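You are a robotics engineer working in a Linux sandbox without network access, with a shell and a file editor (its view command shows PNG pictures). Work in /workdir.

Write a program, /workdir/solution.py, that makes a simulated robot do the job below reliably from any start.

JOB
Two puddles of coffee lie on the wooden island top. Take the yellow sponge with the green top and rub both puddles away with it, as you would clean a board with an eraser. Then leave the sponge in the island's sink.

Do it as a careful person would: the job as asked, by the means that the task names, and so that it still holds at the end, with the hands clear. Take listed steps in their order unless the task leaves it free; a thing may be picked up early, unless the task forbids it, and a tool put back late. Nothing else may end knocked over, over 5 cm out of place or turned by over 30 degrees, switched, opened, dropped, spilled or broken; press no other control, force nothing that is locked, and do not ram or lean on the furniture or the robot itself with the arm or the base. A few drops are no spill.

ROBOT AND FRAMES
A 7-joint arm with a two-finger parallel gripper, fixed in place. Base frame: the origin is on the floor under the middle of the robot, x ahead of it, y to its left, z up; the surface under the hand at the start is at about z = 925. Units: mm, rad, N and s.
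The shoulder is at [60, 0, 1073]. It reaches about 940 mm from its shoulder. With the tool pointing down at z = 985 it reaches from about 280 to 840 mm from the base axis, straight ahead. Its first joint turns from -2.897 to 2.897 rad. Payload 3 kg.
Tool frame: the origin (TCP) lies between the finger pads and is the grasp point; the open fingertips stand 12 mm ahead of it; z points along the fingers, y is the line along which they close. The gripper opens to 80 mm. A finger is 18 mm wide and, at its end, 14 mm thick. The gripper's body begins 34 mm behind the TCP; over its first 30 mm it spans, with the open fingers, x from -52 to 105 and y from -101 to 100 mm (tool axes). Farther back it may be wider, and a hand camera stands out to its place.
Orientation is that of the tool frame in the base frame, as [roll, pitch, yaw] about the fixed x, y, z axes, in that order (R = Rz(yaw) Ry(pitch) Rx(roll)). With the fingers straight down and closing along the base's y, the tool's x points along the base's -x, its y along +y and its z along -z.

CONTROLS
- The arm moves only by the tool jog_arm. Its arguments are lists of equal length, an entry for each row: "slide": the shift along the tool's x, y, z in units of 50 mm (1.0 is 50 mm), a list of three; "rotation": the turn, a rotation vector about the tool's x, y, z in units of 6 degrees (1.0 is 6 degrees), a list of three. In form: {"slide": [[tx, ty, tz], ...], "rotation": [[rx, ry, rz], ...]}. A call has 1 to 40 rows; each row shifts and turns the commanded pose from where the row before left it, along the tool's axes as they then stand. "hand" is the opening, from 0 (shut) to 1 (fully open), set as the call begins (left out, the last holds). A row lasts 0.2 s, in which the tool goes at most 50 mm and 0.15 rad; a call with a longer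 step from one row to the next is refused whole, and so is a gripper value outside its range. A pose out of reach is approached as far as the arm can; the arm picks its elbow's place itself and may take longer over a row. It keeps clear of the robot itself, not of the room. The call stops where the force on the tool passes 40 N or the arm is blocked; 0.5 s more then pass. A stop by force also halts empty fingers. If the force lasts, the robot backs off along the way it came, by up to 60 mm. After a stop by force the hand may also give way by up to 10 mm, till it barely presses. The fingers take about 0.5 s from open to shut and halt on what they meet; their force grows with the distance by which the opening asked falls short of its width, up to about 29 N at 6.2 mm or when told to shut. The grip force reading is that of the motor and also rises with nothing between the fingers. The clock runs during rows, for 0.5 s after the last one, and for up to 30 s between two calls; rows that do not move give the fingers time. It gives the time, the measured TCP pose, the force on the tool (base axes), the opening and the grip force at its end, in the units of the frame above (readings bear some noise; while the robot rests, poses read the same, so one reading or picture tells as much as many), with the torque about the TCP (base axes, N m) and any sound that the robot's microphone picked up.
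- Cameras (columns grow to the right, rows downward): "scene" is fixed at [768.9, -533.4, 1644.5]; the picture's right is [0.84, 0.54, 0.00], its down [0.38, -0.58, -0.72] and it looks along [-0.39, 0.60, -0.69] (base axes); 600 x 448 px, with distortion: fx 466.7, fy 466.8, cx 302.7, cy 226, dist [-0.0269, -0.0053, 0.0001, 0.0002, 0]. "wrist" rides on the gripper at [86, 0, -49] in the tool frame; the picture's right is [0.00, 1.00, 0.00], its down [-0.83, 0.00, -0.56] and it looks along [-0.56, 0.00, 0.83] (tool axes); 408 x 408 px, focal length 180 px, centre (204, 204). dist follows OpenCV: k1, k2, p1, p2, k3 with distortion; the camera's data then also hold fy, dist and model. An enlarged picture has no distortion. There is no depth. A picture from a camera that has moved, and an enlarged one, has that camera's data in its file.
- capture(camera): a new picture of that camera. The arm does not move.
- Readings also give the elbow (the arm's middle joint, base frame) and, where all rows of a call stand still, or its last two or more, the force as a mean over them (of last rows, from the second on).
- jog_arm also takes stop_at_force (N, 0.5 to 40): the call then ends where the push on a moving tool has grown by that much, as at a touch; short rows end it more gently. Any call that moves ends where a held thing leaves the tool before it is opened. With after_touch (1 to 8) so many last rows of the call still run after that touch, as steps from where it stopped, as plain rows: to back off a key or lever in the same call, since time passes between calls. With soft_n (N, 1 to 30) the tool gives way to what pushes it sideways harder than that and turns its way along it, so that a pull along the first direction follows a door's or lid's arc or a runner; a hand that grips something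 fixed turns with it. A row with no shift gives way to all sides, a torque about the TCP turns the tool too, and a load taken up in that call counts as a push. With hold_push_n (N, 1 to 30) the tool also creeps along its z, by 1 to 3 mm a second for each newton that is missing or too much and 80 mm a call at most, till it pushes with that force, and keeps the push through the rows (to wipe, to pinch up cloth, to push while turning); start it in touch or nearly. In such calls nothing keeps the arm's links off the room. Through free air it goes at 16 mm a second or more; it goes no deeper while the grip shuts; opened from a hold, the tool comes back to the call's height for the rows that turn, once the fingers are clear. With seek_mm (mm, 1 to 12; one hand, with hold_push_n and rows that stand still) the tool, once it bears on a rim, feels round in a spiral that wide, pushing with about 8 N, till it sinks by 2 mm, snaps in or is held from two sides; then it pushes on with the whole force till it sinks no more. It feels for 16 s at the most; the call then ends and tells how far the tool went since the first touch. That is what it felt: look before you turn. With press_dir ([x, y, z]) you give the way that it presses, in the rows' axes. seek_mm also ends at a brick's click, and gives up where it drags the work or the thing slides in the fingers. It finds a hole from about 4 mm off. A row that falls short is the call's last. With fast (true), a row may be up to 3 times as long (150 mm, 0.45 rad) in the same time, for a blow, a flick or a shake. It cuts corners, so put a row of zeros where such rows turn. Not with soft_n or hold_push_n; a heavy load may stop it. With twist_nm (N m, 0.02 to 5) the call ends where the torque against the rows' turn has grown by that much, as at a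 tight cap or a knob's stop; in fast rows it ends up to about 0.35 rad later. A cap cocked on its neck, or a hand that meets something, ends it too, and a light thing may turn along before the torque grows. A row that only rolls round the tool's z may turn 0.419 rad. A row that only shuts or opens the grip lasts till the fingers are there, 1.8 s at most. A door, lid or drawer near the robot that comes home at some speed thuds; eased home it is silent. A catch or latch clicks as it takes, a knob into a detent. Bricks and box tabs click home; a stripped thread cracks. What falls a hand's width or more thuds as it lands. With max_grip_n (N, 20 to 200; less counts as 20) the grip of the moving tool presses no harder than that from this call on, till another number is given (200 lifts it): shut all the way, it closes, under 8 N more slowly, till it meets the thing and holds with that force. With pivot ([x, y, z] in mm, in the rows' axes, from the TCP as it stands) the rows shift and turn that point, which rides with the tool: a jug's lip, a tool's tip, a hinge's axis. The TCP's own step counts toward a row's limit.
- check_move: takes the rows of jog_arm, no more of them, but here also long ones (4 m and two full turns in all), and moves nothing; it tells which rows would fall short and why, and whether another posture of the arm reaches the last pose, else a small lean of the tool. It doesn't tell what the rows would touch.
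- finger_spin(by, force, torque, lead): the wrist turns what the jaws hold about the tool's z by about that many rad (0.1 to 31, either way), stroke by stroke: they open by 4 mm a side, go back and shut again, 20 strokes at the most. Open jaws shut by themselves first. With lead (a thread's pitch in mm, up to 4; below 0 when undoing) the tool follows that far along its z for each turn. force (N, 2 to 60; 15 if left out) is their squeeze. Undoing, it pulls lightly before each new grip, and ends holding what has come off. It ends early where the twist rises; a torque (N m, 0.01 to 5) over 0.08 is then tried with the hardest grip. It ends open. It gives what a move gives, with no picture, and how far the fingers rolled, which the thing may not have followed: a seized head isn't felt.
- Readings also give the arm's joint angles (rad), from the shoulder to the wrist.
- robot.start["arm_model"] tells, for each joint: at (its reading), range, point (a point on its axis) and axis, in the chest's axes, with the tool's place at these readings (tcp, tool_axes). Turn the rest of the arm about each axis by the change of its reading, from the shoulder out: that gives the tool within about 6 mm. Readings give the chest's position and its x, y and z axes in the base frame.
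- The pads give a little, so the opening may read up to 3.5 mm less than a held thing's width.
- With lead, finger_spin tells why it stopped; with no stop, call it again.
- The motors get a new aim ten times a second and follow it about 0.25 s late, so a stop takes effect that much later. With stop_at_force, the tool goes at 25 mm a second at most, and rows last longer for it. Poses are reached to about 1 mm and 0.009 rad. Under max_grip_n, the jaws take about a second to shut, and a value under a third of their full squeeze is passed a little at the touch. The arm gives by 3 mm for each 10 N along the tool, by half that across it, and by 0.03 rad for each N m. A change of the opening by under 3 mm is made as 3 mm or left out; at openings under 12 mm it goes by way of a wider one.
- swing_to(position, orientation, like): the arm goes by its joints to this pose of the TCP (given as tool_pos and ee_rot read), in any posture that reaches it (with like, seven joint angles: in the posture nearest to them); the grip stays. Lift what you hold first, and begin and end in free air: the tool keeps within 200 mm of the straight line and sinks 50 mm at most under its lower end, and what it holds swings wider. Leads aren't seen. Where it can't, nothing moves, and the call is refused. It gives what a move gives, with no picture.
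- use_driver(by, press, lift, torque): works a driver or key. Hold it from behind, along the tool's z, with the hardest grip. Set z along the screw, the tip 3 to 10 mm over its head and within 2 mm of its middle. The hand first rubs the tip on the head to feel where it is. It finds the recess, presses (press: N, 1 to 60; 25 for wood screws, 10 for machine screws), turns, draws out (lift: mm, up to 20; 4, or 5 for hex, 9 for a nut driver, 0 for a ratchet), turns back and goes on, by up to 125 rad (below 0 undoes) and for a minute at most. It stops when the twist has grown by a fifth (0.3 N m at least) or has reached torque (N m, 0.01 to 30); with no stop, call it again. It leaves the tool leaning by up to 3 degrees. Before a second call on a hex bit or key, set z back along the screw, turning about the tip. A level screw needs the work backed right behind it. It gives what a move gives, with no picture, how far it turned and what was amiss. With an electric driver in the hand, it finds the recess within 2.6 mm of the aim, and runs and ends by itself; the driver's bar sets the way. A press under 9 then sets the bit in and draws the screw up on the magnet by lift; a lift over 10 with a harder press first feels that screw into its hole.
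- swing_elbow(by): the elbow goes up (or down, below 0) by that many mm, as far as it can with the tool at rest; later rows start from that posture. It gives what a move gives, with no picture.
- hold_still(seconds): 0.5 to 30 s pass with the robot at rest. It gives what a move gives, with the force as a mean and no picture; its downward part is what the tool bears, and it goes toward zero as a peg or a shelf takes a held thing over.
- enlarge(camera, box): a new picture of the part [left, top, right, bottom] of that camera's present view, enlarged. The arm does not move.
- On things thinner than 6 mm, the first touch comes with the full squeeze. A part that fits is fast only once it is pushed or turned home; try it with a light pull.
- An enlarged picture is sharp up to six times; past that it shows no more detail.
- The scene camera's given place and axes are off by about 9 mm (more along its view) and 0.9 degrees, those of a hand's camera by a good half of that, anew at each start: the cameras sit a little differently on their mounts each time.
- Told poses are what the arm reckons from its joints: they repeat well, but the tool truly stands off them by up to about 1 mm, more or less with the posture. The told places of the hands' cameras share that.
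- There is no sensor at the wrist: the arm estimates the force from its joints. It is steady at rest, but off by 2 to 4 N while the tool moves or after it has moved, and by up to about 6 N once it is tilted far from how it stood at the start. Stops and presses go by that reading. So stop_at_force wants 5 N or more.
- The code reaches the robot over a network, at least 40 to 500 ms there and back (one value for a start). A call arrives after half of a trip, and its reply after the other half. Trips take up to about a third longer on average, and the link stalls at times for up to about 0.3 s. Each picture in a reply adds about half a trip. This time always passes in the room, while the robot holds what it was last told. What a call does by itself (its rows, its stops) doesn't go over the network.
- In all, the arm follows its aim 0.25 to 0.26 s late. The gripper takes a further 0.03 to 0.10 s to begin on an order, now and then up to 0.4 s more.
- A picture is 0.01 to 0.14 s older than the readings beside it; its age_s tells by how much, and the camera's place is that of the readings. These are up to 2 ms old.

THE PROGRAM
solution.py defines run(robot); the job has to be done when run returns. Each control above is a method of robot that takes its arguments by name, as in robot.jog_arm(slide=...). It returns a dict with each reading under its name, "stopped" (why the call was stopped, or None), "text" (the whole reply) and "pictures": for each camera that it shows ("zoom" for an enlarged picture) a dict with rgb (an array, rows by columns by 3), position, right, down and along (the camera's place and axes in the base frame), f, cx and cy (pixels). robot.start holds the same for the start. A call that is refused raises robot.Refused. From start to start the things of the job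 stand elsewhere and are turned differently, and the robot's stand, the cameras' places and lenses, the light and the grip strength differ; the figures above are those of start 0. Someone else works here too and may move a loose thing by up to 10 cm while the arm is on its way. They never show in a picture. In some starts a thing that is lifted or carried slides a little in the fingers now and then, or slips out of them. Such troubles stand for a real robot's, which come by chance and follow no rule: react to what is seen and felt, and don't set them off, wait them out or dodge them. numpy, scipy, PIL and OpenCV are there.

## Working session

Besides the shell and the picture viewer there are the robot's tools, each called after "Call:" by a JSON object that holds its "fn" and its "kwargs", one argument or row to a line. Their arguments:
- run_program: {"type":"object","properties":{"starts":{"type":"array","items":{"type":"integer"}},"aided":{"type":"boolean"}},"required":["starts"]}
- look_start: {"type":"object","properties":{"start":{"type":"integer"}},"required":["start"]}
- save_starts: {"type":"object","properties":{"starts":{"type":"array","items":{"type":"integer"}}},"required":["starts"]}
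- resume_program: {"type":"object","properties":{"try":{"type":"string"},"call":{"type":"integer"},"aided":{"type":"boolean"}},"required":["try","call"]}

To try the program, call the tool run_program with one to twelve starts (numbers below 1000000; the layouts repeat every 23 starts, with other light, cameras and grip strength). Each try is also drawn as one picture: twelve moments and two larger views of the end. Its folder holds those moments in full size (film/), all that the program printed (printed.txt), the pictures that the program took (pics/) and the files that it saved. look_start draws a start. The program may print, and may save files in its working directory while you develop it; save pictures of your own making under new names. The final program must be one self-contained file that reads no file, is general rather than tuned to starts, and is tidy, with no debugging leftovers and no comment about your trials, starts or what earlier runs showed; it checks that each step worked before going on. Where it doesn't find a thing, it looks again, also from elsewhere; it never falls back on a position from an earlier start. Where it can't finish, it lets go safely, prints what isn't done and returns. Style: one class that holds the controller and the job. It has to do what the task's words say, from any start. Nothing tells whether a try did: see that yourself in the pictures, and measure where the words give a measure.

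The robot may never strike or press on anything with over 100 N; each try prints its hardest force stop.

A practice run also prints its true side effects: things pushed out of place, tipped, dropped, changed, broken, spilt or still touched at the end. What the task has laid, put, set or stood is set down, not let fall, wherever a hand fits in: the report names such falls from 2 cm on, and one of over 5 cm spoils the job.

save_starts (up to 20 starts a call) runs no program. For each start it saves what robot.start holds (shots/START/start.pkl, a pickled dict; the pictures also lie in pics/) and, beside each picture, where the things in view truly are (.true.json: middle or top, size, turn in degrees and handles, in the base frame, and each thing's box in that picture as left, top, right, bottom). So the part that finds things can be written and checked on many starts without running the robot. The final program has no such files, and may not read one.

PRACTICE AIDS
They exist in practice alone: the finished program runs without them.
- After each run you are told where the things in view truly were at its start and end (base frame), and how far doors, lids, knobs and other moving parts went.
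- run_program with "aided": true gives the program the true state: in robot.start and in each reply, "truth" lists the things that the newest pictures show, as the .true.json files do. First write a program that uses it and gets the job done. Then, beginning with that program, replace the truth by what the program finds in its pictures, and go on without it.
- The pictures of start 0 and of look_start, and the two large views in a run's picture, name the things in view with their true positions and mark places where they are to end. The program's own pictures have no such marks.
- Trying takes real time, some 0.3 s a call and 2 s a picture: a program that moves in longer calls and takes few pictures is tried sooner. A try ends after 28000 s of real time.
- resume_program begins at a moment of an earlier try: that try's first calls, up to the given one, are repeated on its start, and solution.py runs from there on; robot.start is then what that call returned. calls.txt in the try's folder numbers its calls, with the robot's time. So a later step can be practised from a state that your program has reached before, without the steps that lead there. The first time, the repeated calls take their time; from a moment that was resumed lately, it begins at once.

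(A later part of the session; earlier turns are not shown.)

View /workdir/pics/m0.png

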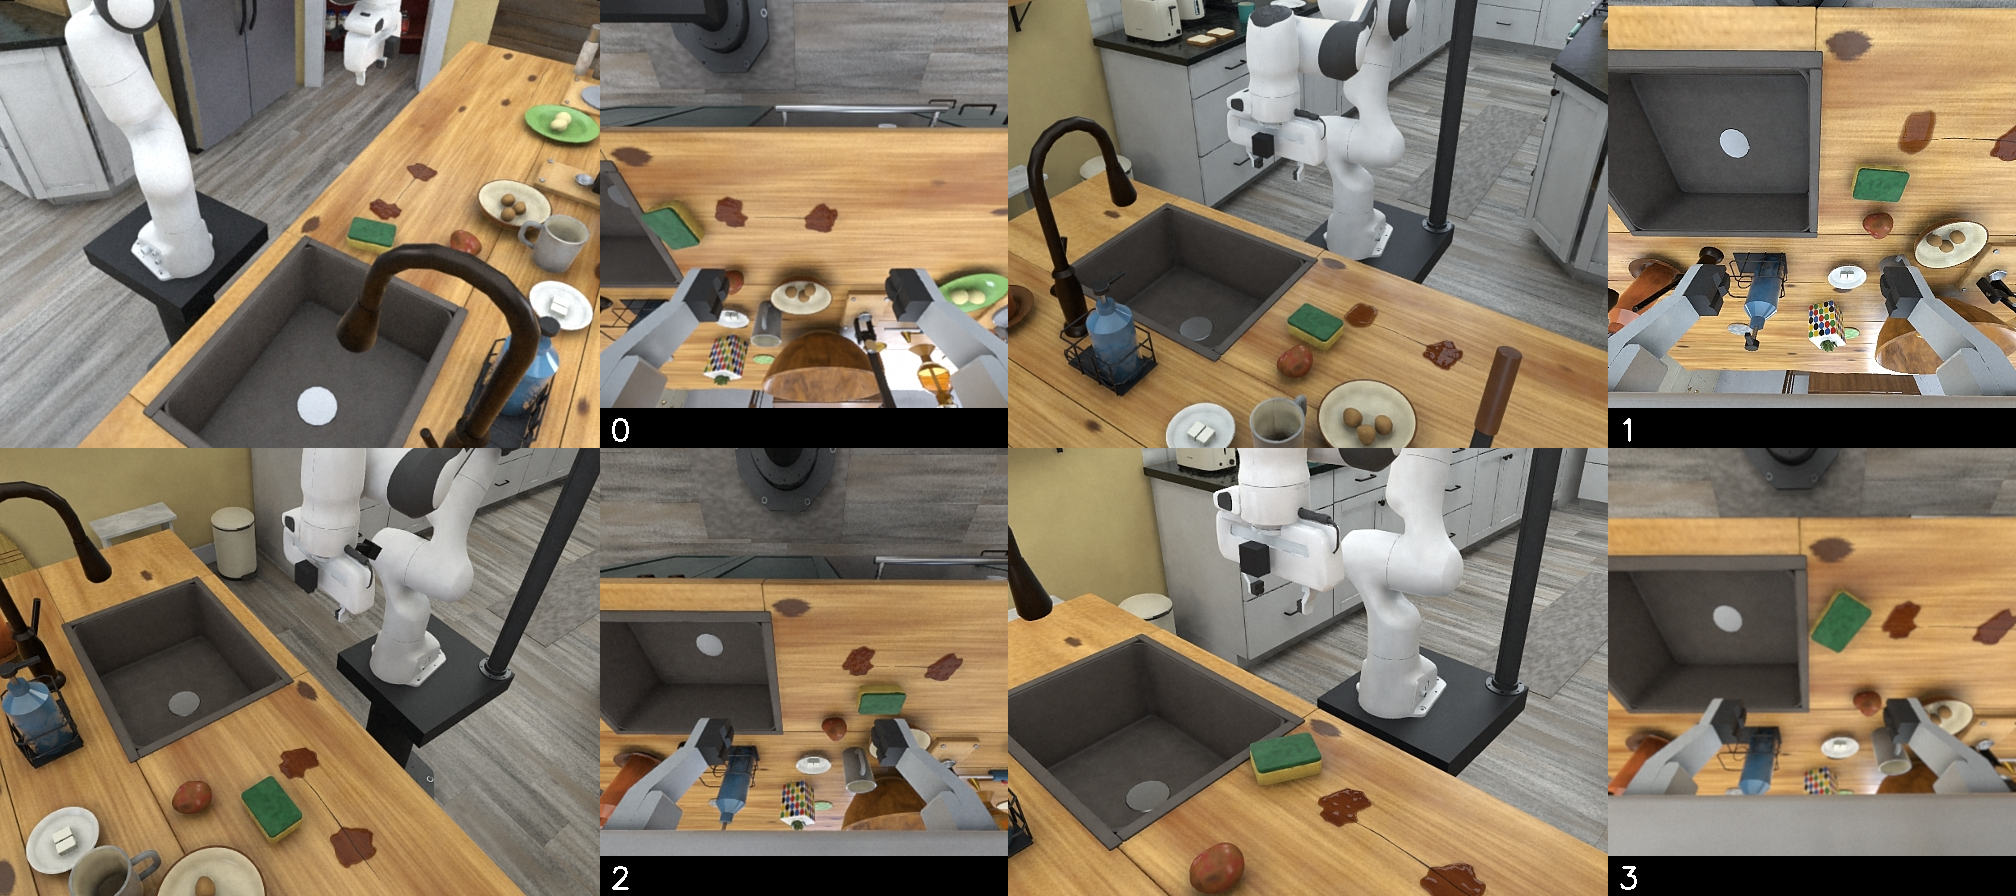

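View /workdir/pics/m4.png

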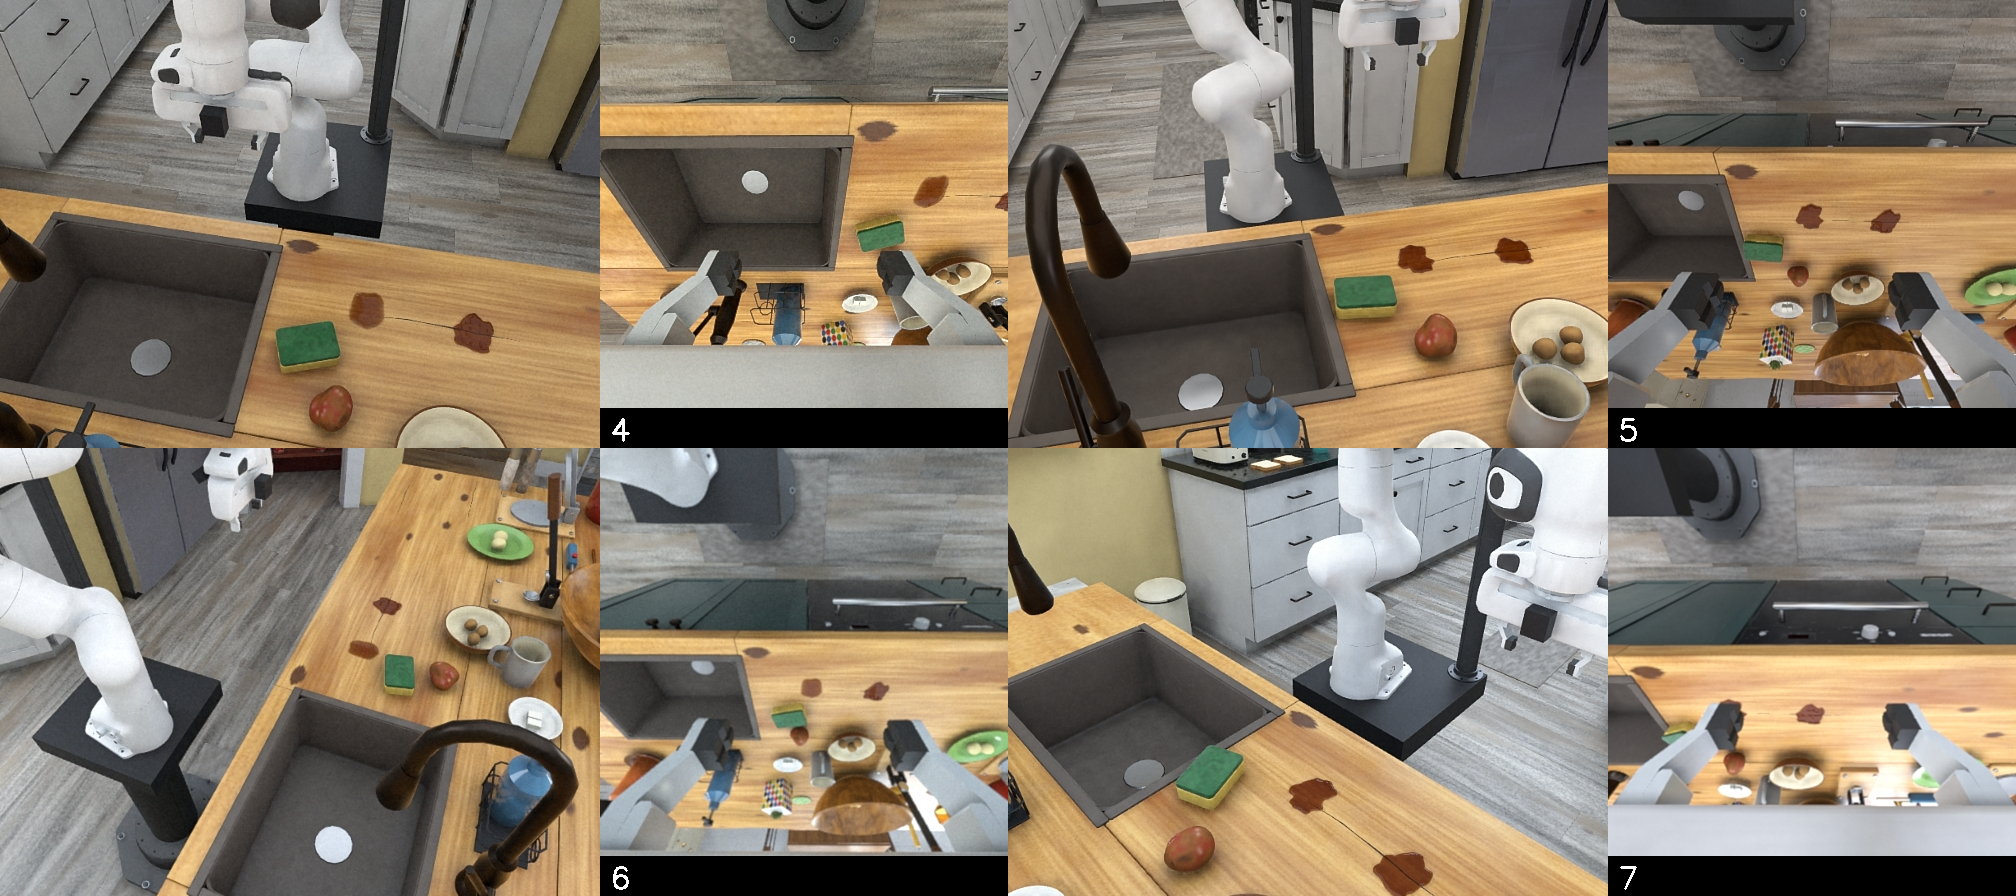

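View /workdir/pics/m8.png

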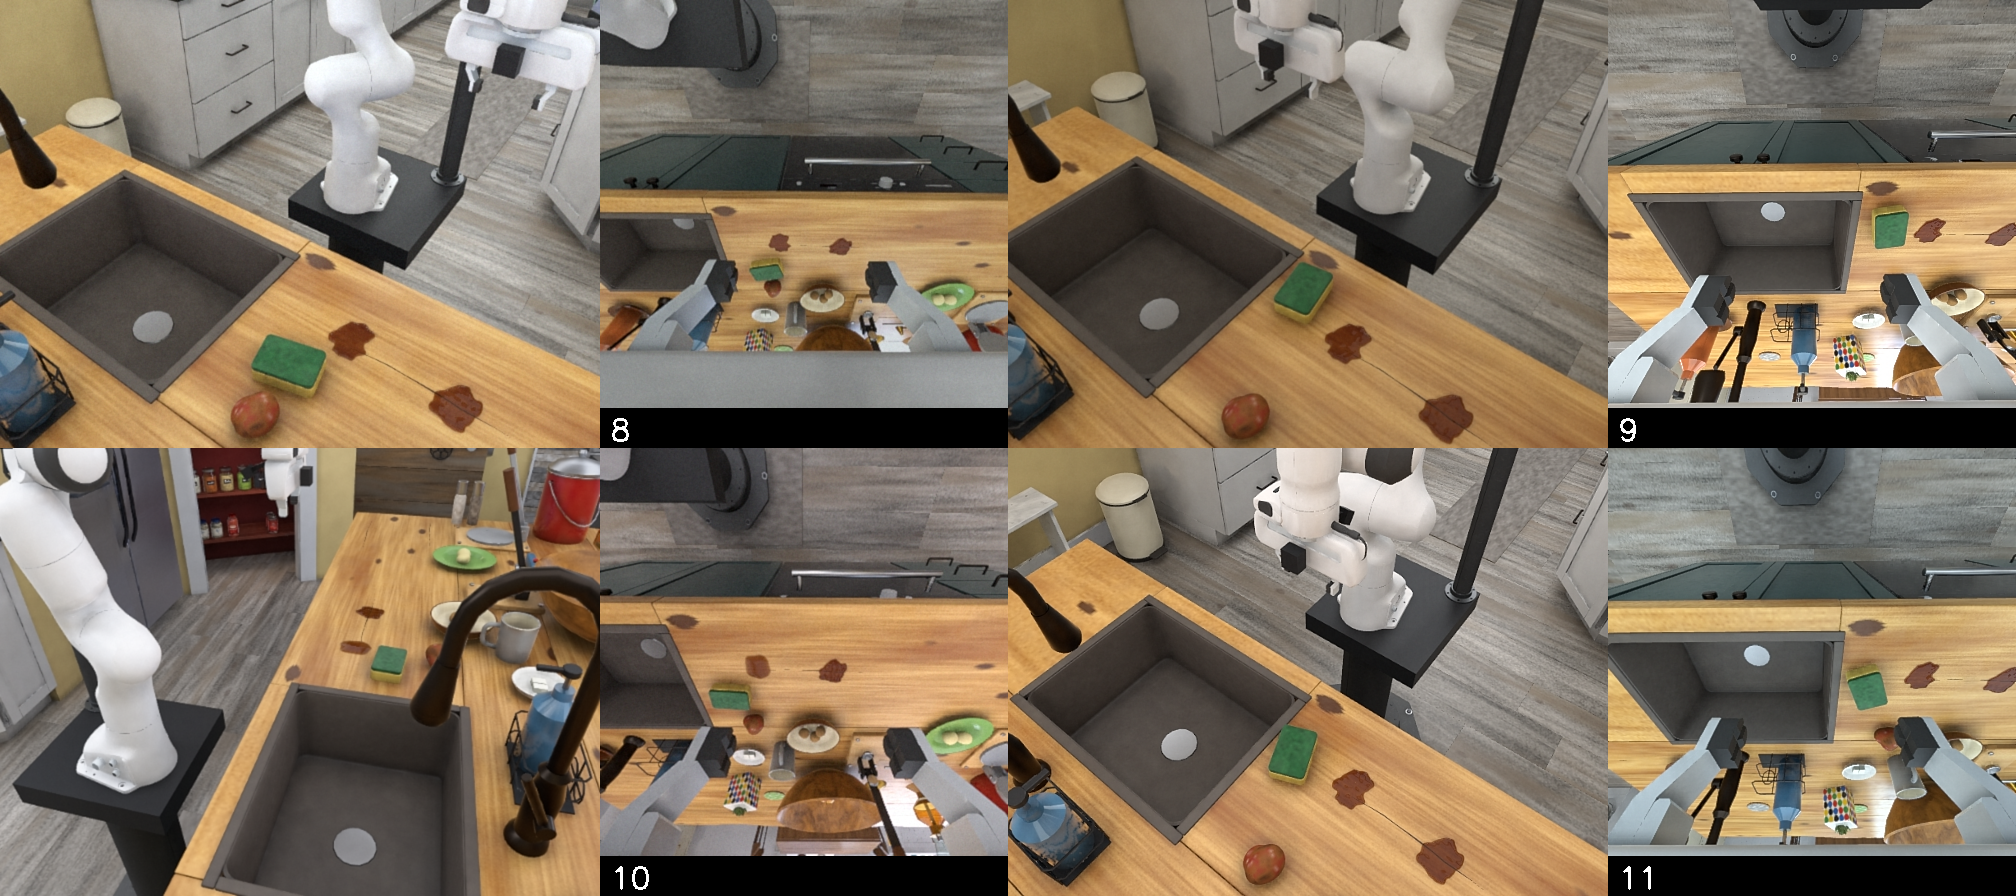

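View /workdir/pics/m12.png

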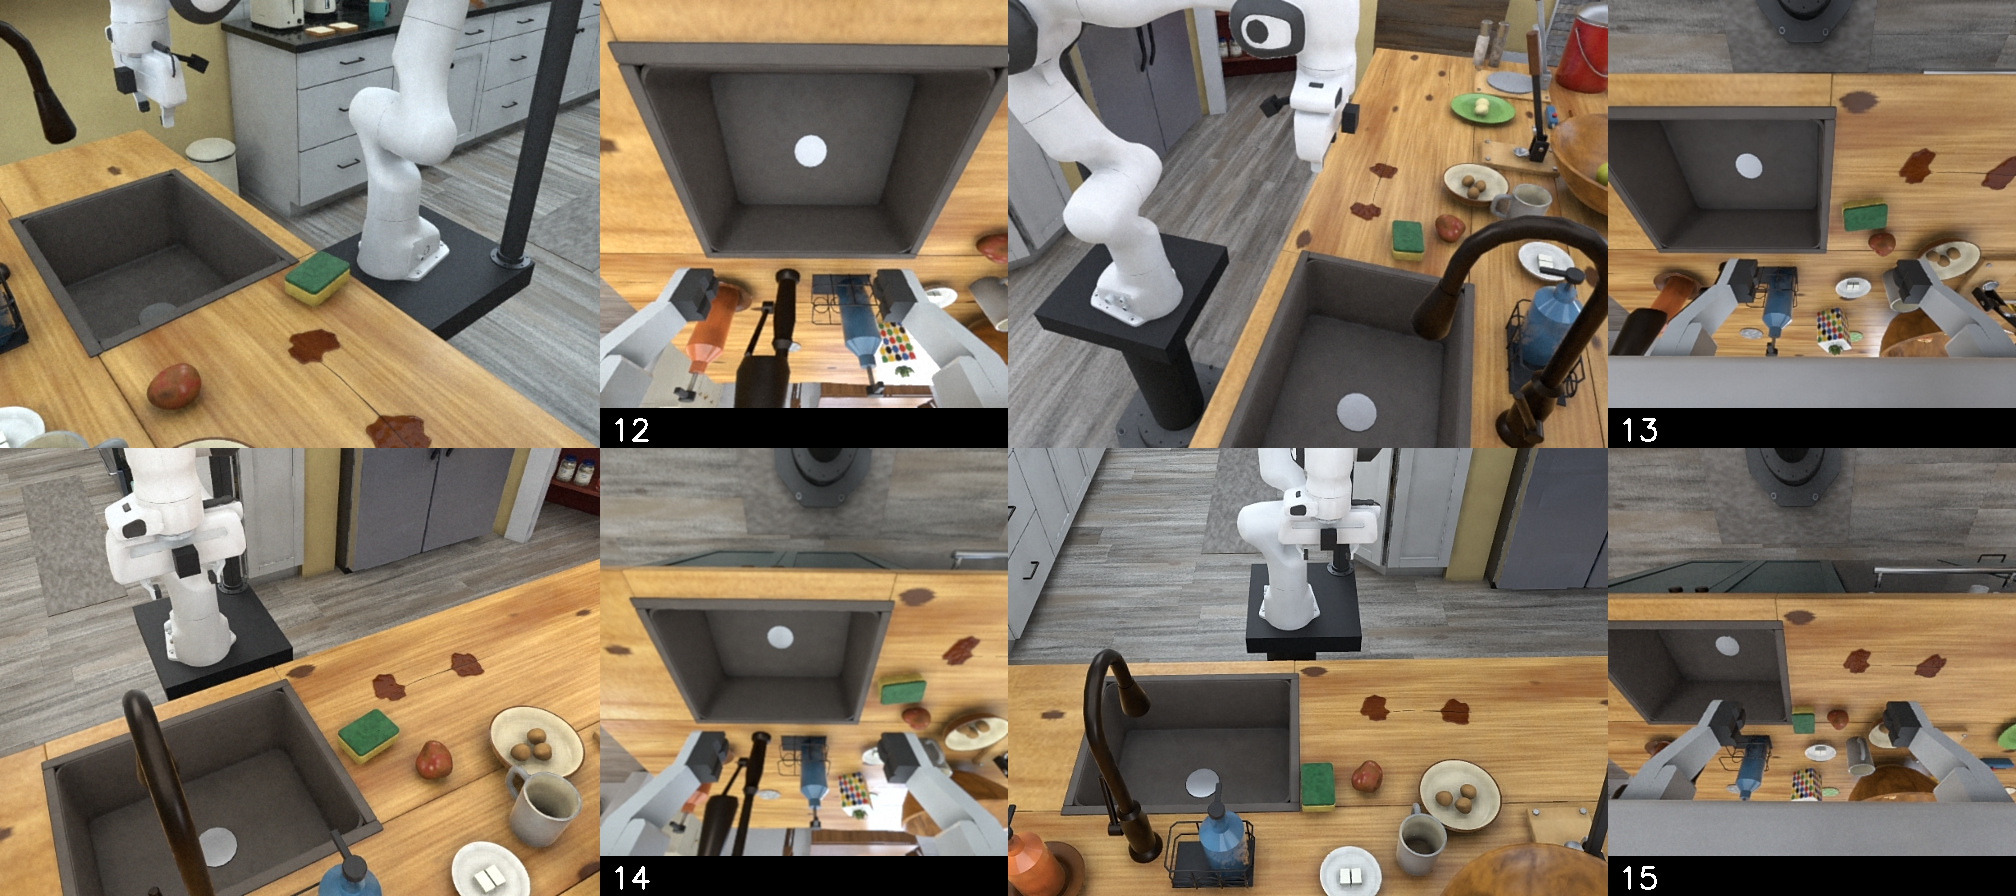

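View /workdir/pics/m16.png

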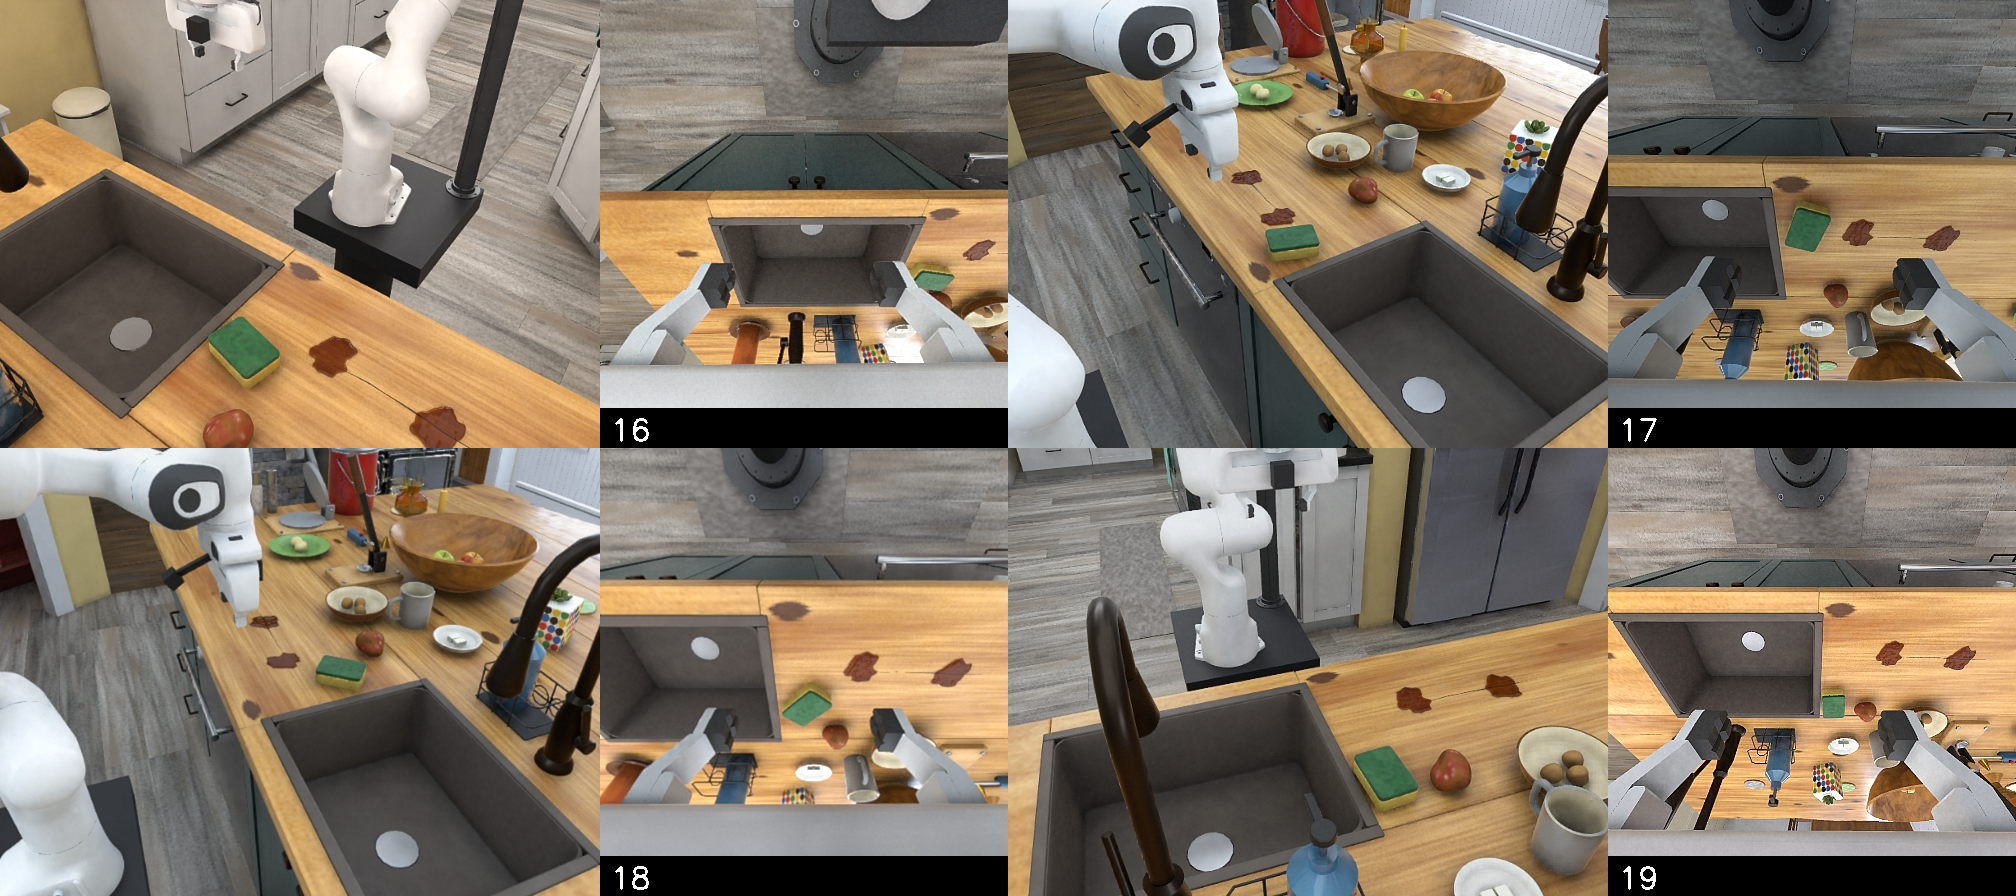

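View /workdir/pics/m20.png

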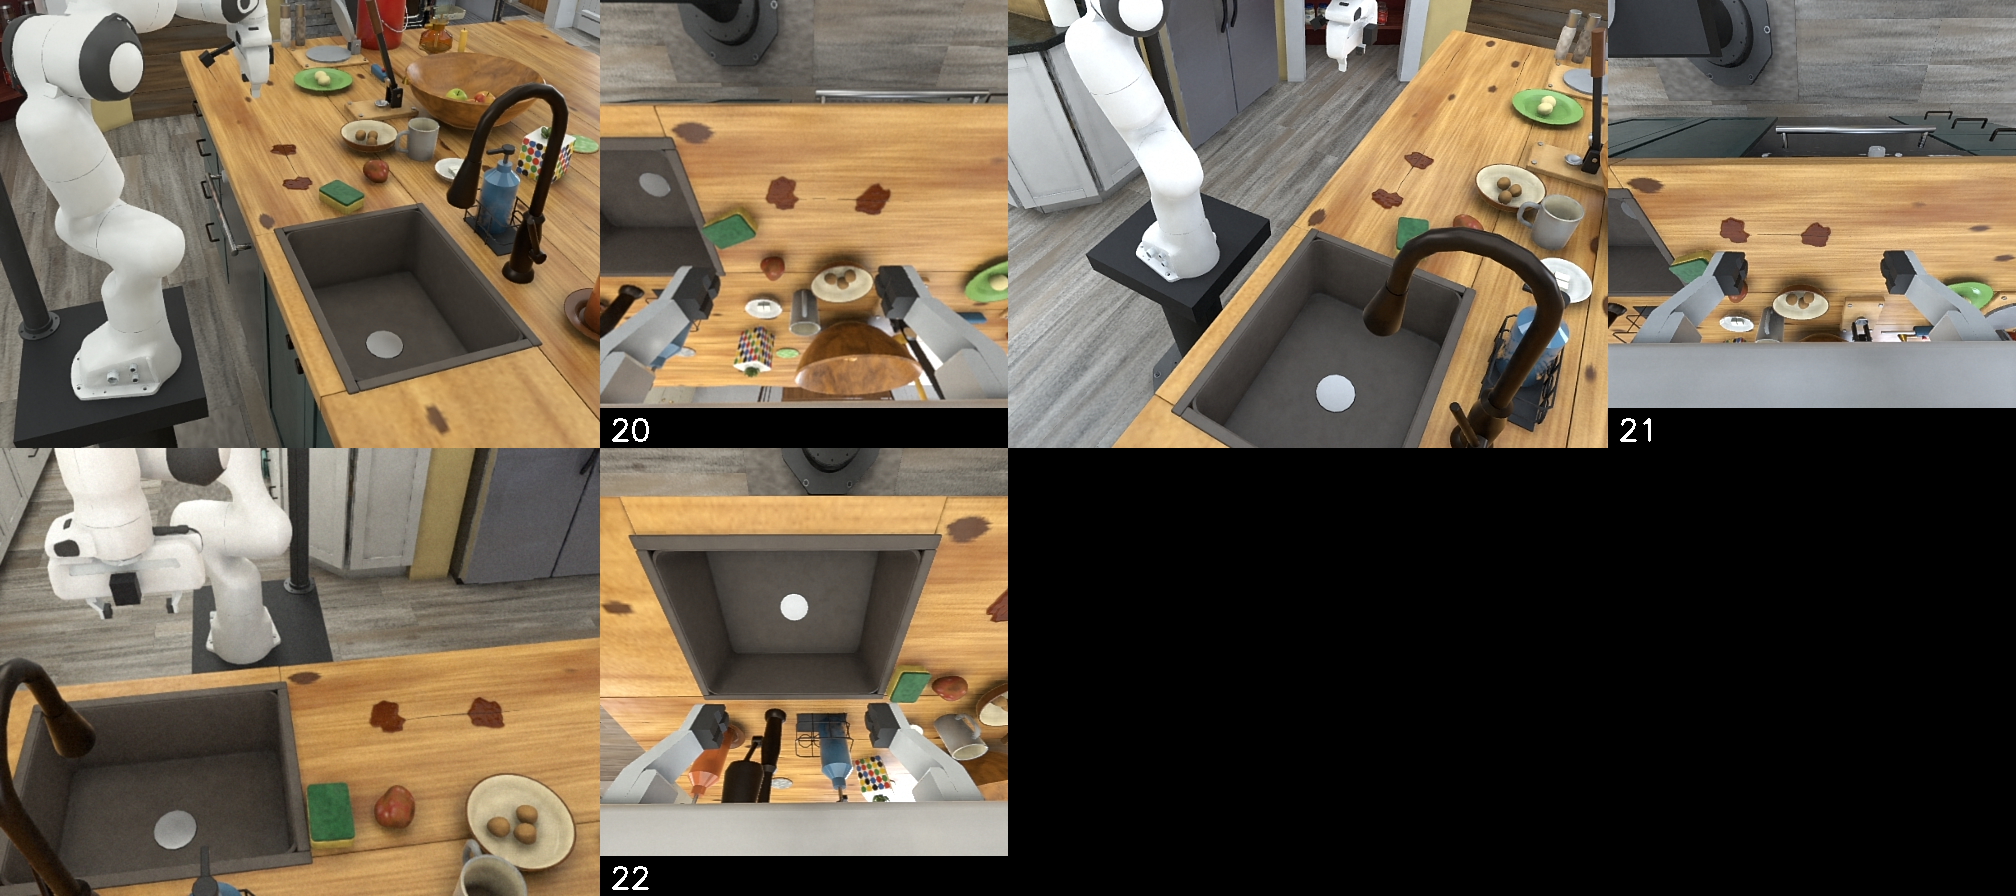

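```bash
cd /workdir; cat > geo.py <<'E'
import pickle,numpy as np,cv2,json
from scipy.spatial.transform import Rotation as Ro
def load(s): return pickle.load(open(f'shots/{s}/start.pkl','rb'))
def truth(s): return {x['name']:x for x in json.load(open(f'shots/{s}/pics/000_scene.true.json'))['things']}
def proj(p,P):
    d=np.asarray(P,float)-np.asarray(p['position']); z=d@np.asarray(p['along'])
    x=d@np.asarray(p['right'])/z; y=d@np.asarray(p['down'])/z
    if 'dist' in p:
        k1,k2,p1,p2,k3=p['dist']; r=x*x+y*y; g=1+k1*r+k2*r*r+k3*r**3
        x,y=x*g+2*p1*x*y+p2*(r+2*x*x),y*g+p1*(r+2*y*y)+2*p2*x*y
    return np.stack([p['cx']+p['f']*x,p['cy']+p.get('fy',p['f'])*y],-1)
def ray(p,uv):
    K=np.array([[p['f'],0,p['cx']],[0,p.get('fy',p['f']),p['cy']],[0,0,1]])
    x,y=cv2.undistortPoints(np.array([[uv]],float),K,np.array(p.get('dist',[0]*5),float))[0,0]
    d=np.asarray(p['along'])+x*np.asarray(p['right'])+y*np.asarray(p['down']); return d/np.linalg.norm(d)
def rect(p,x0,x1,y0,y1,z,res=1.):
    X,Y=np.meshgrid(np.arange(x0,x1,res),np.arange(y0,y1,res),indexing='ij')
    uv=proj(p,np.stack([X,Y,X*0+z],-1)).astype(np.float32)
    return cv2.remap(p['rgb'],uv[...,0],uv[...,1],cv2.INTER_CUBIC)
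E
python3 - <<'E'
from geo import *
np.set_printoptions(precision=2,suppress=True,linewidth=200)
for s in range(23):
    d=load(s); R=Ro.from_euler('xyz',d['ee_rot']).as_matrix(); w=d['pictures']['wrist']
    t=truth(s); sk=np.array(t['island sink']['top']); sp=np.array(t['sponge']['centre']); c=np.array(t['sponge']['corners'])
    e=[c[1]-c[0],c[2]-c[1]]; e=max(e,key=lambda v:np.hypot(*v[:2]))
    print(s,R.T@(w['position']-np.array(d['tool_pos'])),R.T@w['along'],R.T@w['right'],w['f'],w['rgb'].shape,'dist' in w,d['pictures']['scene']['f'],(sp-sk)[:2],round(np.degrees(np.arctan2(e[1],e[0]))%180), np.array(d['tool_pos'])-sk*[1,1,0])
# triangulate spout
obs={0:(356,338),1:(117,195),2:(97,122),5:(101,262),12:(61,130),13:(424,325),15:(128,255),17:(524,222),18:(497,238),20:(462,198),21:(374,323),22:(74,292)}
def tri(obs):
    A=np.zeros((3,3));b=np.zeros(3)
    for s,uv in obs.items():
        p=load(s)['pictures']['scene']; sk=np.array(truth(s)['island sink']['top'])*[1,1,0]
        r=ray(p,uv); M=np.eye(3)-np.outer(r,r); A+=M; b+=M@(p['position']-sk)
    return np.linalg.solve(A,b)
print('spout',tri(obs))
print('arch',tri({0:(455,255),1:(70,122),5:(50,152),13:(540,225),15:(100,208),20:(535,92),21:(470,237),19:(92,157)}))
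print('drain',tri({0:(317,405),1:(186,328),2:(184,255),4:(151,357),5:(193,392),13:(348,412),17:(415,395),20:(385,344)}))
E
```

```text
0 [ 86.5    0.78 -48.7 ] [-0.56 -0.    0.83] [-0.  1.  0.] 180.4 (408, 408, 3) False 466.7 [-55. 299.] 16 [-210.2  552.7 1169.9]
1 [ 85.8    0.53 -48.86] [-0.56  0.    0.83] [-0.  1. -0.] 180.4 (408, 408, 3) False 586.4 [ 18. 352.] 85 [ -64.8  218.5 1215.3]
2 [ 86.6    0.78 -48.63] [-0.56 -0.    0.83] [-0.  1. -0.] 180.4 (408, 408, 3) False 454.7 [ 20. 465.] 91 [-206.7  291.2 1170.8]
3 [ 87.5    0.48 -48.1 ] [-0.56 -0.    0.83] [-0.  1.  0.] 180.4 (408, 408, 3) False 586.4 [-81. 290.] 149 [-131.3  243.3 1173.1]
4 [ 85.4    0.57 -49.  ] [-0.56 -0.    0.83] [0. 1. 0.] 180.4 (408, 408, 3) False 534.2 [ 25. 319.] 111 [-174.6  155.1 1181.3]
5 [ 87.1   -0.01 -48.7 ] [-0.56 -0.    0.83] [-0.  1.  0.] 180.4 (408, 408, 3) False 548.7 [ 14. 290.] 83 [-261.9  407.  1219.1]
6 [ 85.3    0.47 -49.  ] [-0.56  0.    0.83] [ 0.  1. -0.] 180.4 (408, 408, 3) False 454.2 [ 27. 343.] 104 [-347.4  387.5 1236.2]
7 [ 85.2   -0.26 -48.8 ] [-0.56  0.    0.83] [ 0.  1. -0.] 180.4 (408, 408, 3) False 550.6 [ 16. 282.] 20 [-332.7  592.2 1139.1]
8 [ 85.5   -0.18 -46.2 ] [-0.56  0.    0.83] [ 0.  1. -0.] 180.4 (408, 408, 3) False 545.0 [ 28. 362.] 103 [-372.2  472.  1240.3]
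9 [ 85.     0.07 -48.7 ] [-0.56  0.    0.83] [-0.  1. -0.] 180.4 (408, 408, 3) False 543.1 [-101.  299.] 10 [-275.9  129.8 1192.3]
10 [ 86.8    0.72 -48.9 ] [-0.56  0.    0.83] [ 0.  1. -0.] 180.4 (408, 408, 3) False 468.5 [ 13. 330.] 85 [-258.1  519.  1216.2]
11 [ 85.     0.57 -48.83] [-0.56  0.    0.83] [0. 1. 0.] 180.4 (408, 408, 3) False 509.1 [-57. 290.] 21 [-248.4  180.8 1164.2]
12 [ 85.3   -0.11 -48.8 ] [-0.56 -0.    0.83] [0. 1. 0.] 180.4 (408, 408, 3) False 544.9 [-165.  306.] 12 [ -69.8  -21.9 1150.2]
13 [ 85.7   -0.92 -48.9 ] [-0.56 -0.    0.83] [0. 1. 0.] 180.4 (408, 408, 3) False 459.6 [ 34. 313.] 100 [-129.1  204.2 1212.4]
14 [ 85.7    0.93 -48.9 ] [-0.56  0.    0.83] [ 0.  1. -0.] 180.4 (408, 408, 3) False 522.3 [ 22. 301.] 101 [-195.8   72.8 1201.4]
15 [ 86.    -1.09 -48.9 ] [-0.56  0.    0.83] [0. 1. 0.] 180.4 (408, 408, 3) False 586.4 [137. 271.] 1 [-258.6  300.4 1216.5]
16 [ 87.    -0.39 -48.85] [-0.56  0.    0.83] [-0.  1. -0.] 180.4 (408, 408, 3) False 569.8 [  7. 304.] 78 [-332.7  -29.9 1178.2]
17 [ 87.21   1.29 -48.07] [-0.56 -0.    0.83] [-0.  1.  0.] 180.4 (408, 408, 3) False 530.4 [-105.  298.] 161 [-259.   311.4 1159.5]
18 [ 86.41  -0.71 -48.87] [-0.56  0.    0.83] [0. 1. 0.] 180.4 (408, 408, 3) False 501.2 [ 14. 300.] 139 [-205.2  294.3 1141.2]
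19 [ 86.5   -0.88 -48.7 ] [-0.56  0.    0.83] [ 0.  1. -0.] 180.4 (408, 408, 3) False 543.8 [ 95. 273.] 4 [-251.2  208.1 1248.8]
20 [ 86.3   -0.76 -48.9 ] [-0.56  0.    0.83] [ 0.  1. -0.] 180.4 (408, 408, 3) False 586.4 [ -1. 295.] 115 [-175.6  443.  1185. ]
21 [ 86.5    0.26 -48.9 ] [-0.56 -0.    0.83] [0. 1. 0.] 180.4 (408, 408, 3) False 466.3 [ 26. 296.] 108 [-260.2  579.1 1162.9]
22 [ 86.8   -0.28 -48.8 ] [-0.56 -0.    0.83] [-0.  1.  0.] 180.4 (408, 408, 3) False 551.3 [116. 271.] 177 [-105.5   21.  1194.7]
spout [  80.01  -50.53 1139.61]
arch [ 163.62  -46.24 1331.48]
drain [  0.51   4.92 747.43]
```

```bash
cd /workdir; python3 - <<'E'
from geo import *
ims=[]
for s in [0,1,2,4,6,8,10,12,15,19,20,22]:
    d=load(s); sk=np.array(truth(s)['island sink']['top'])
    im=rect(d['pictures']['scene'],sk[0]-260,sk[0]+300,sk[1]+150,sk[1]+700,925,1.4).copy()
    for x in range(-200,300,100): cv2.putText(im,str(x),(0,int((x+260)/1.4)),0,.35,(0,0,255),1)
    for y in range(200,700,100): cv2.putText(im,str(y),(int((y-150)/1.4),10),0,.35,(0,0,255),1)
    cv2.putText(im,str(s),(340,40),0,.8,(255,255,255),2)
    ims.append(im)
cv2.imwrite('pics/r.png',np.vstack([np.hstack(ims[i:i+4]) for i in (0,4,8)])[...,::-1])
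E
```

```text
(no output)
```

View /workdir/pics/r.png

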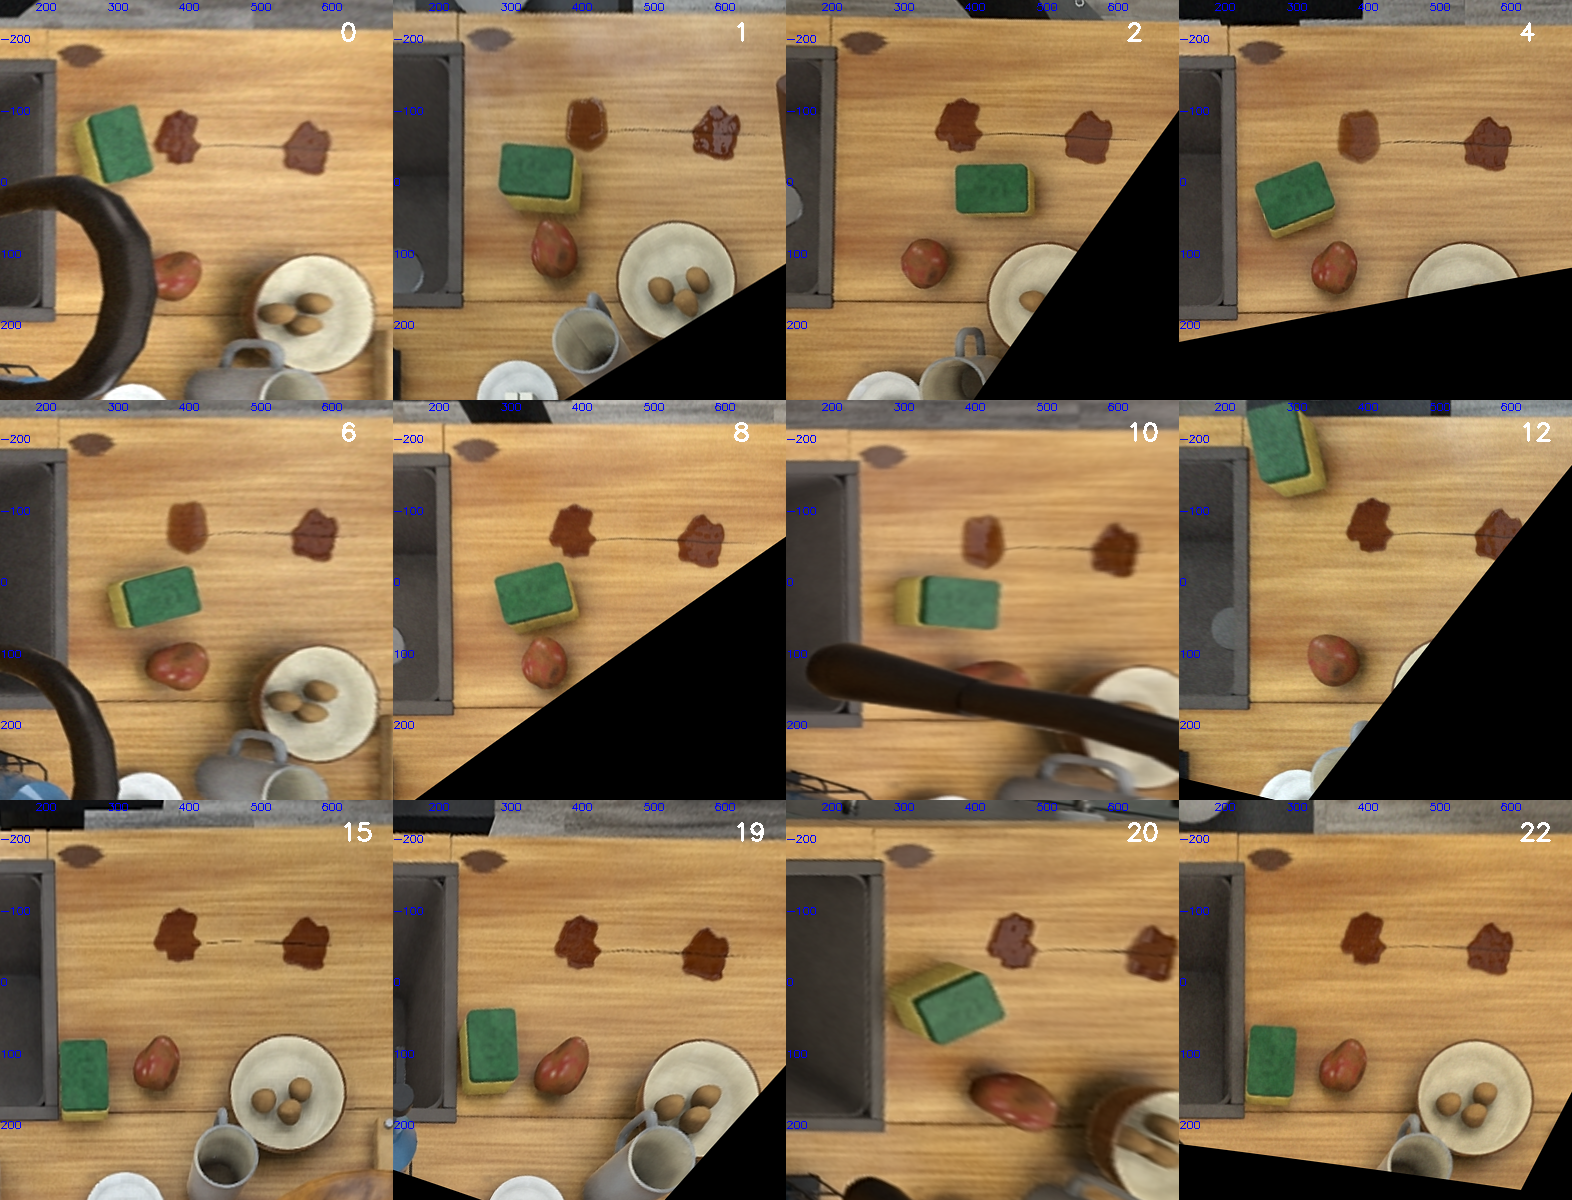

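```bash
cd /workdir; cat > base.py <<'E'
import numpy as np, cv2, pickle
from scipy.spatial.transform import Rotation as Ro
DOWN=np.diag([-1.,1,-1])
def ori(yaw,tilt=0.):
    return Ro.from_euler('z',yaw).as_matrix()@DOWN@Ro.from_euler('y',tilt).as_matrix()
class B:
    def __init__(s,r): s.r=r; s.now=r.start; s.n=0
    @property
    def p(s): return np.array(s.now['tool_pos'],float)
    @property
    def R(s): return Ro.from_euler('xyz',s.now['ee_rot']).as_matrix()
    def log(s,tag):
        n=s.now; print(tag,n['t'],n['tool_pos'],n['ee_rot'],'F',n['contact_force'],'T',n['wrist_torque'],'w',n['grip_width'],n['gripper_force'],n['stopped'],list(n.get('pictures',{})))
    def path(s,pts,R=None,step=40,tag='',**kw):
        p,Q=s.p,s.R; R=Q if R is None else R; sl=[];ro=[]
        for q in pts:
            q=np.array(q,float); rv=Ro.from_matrix(Q.T@R).as_rotvec()
            n=int(max(1,np.ceil(np.linalg.norm(q-p)/step),np.ceil(np.linalg.norm(rv)/.13)))
            for i in range(n):
                sl.append((Q.T@(q-p)/n/50).tolist()); ro.append((rv/n/np.radians(6)).tolist())
                Q=Q@Ro.from_rotvec(rv/n).as_matrix()
            p=q
        for i in range(0,len(sl),40):
            s.now=s.r.jog_arm(slide=sl[i:i+40],rotation=ro[i:i+40],**kw); s.log(tag)
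            if s.now['stopped']: break
    def hand(s,h,n=4,**kw):
        s.now=s.r.jog_arm(slide=[[0,0,0]]*n,rotation=[[0,0,0]]*n,hand=h,**kw); s.log('hand')
    def save(s,name,zoom=True,box=(0,0,408,408)):
        o=s.r.enlarge(camera='wrist',box=list(box)) if zoom else s.r.capture(camera='wrist')
        o=dict(o); o['now']={k:v for k,v in s.now.items() if k!='pictures'}
        pickle.dump(o,open(f'{name}.pkl','wb')); return o
E
cat base.py > solution.py; cat >> solution.py <<'E'
def run(robot):
    b=B(robot); T={x['name']:x for x in robot.start['truth']}
    sk=np.array(T['island sink']['top']); sp=T['sponge']; c=np.array(sp['corners'])
    e=max([c[1]-c[0],c[2]-c[1]],key=lambda v:np.hypot(*v[:2])); yaw=(np.arctan2(e[1],e[0])+1.4)%np.pi-1.4
    b.path([[sk[0]-100,sk[1]+400,1150]],ori(0),tag='survey'); print(b.now['text'])
    o=b.save('survey'); print(o['text'],{k:v for k,v in o['pictures']['zoom'].items() if k!='rgb'},o['pictures']['zoom']['rgb'].shape)
    C=np.array(sp['centre'])
    b.path([C+[0,0,100]],ori(yaw),tag='above'); b.save('above')
    b.path([[C[0],C[1],948]],ori(yaw),step=20,tag='down'); b.save('down')
    for h in (.75,.68,.6,.5,0): 
        b.hand(h,4); b.save(f'grip{h}',False)
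    b.path([b.p+[0,0,80]],tag='lift'); b.save('lift')
    P=np.array([sk[0]-60,sk[1]+385,0])
    b.path([P+[0,0,1020]],ori(0),tag='over'); b.save('over')
    b.path([P+[0,0,965]],tag='low')
    for i in range(12):
        b.path([b.p+[0,0,-2]],ori(0),tag='probe')
        if b.now['contact_force'][2]>12: break
    b.save('touch')
    robot.enlarge(camera='scene',box=[300,130,480,265])
    for k in range(2):
        p=b.p
        b.path([p+[0,40,0],p+[0,-40,0],p],step=15,tag='rub',hold_push_n=8); print(b.now['text'])
        b.path([p+[0,0,10],p+[0,0,100]],ori(0),tag='up'); b.save(f'rub{k}')
        robot.enlarge(camera='scene',box=[300,130,480,265])
        b.path([p+[0,0,10]],ori(0)); b.path([p],ori(0),step=5)
    b.path([p+[0,0,100]],ori(0),tag='up')
E
```

```text
(no output)
```

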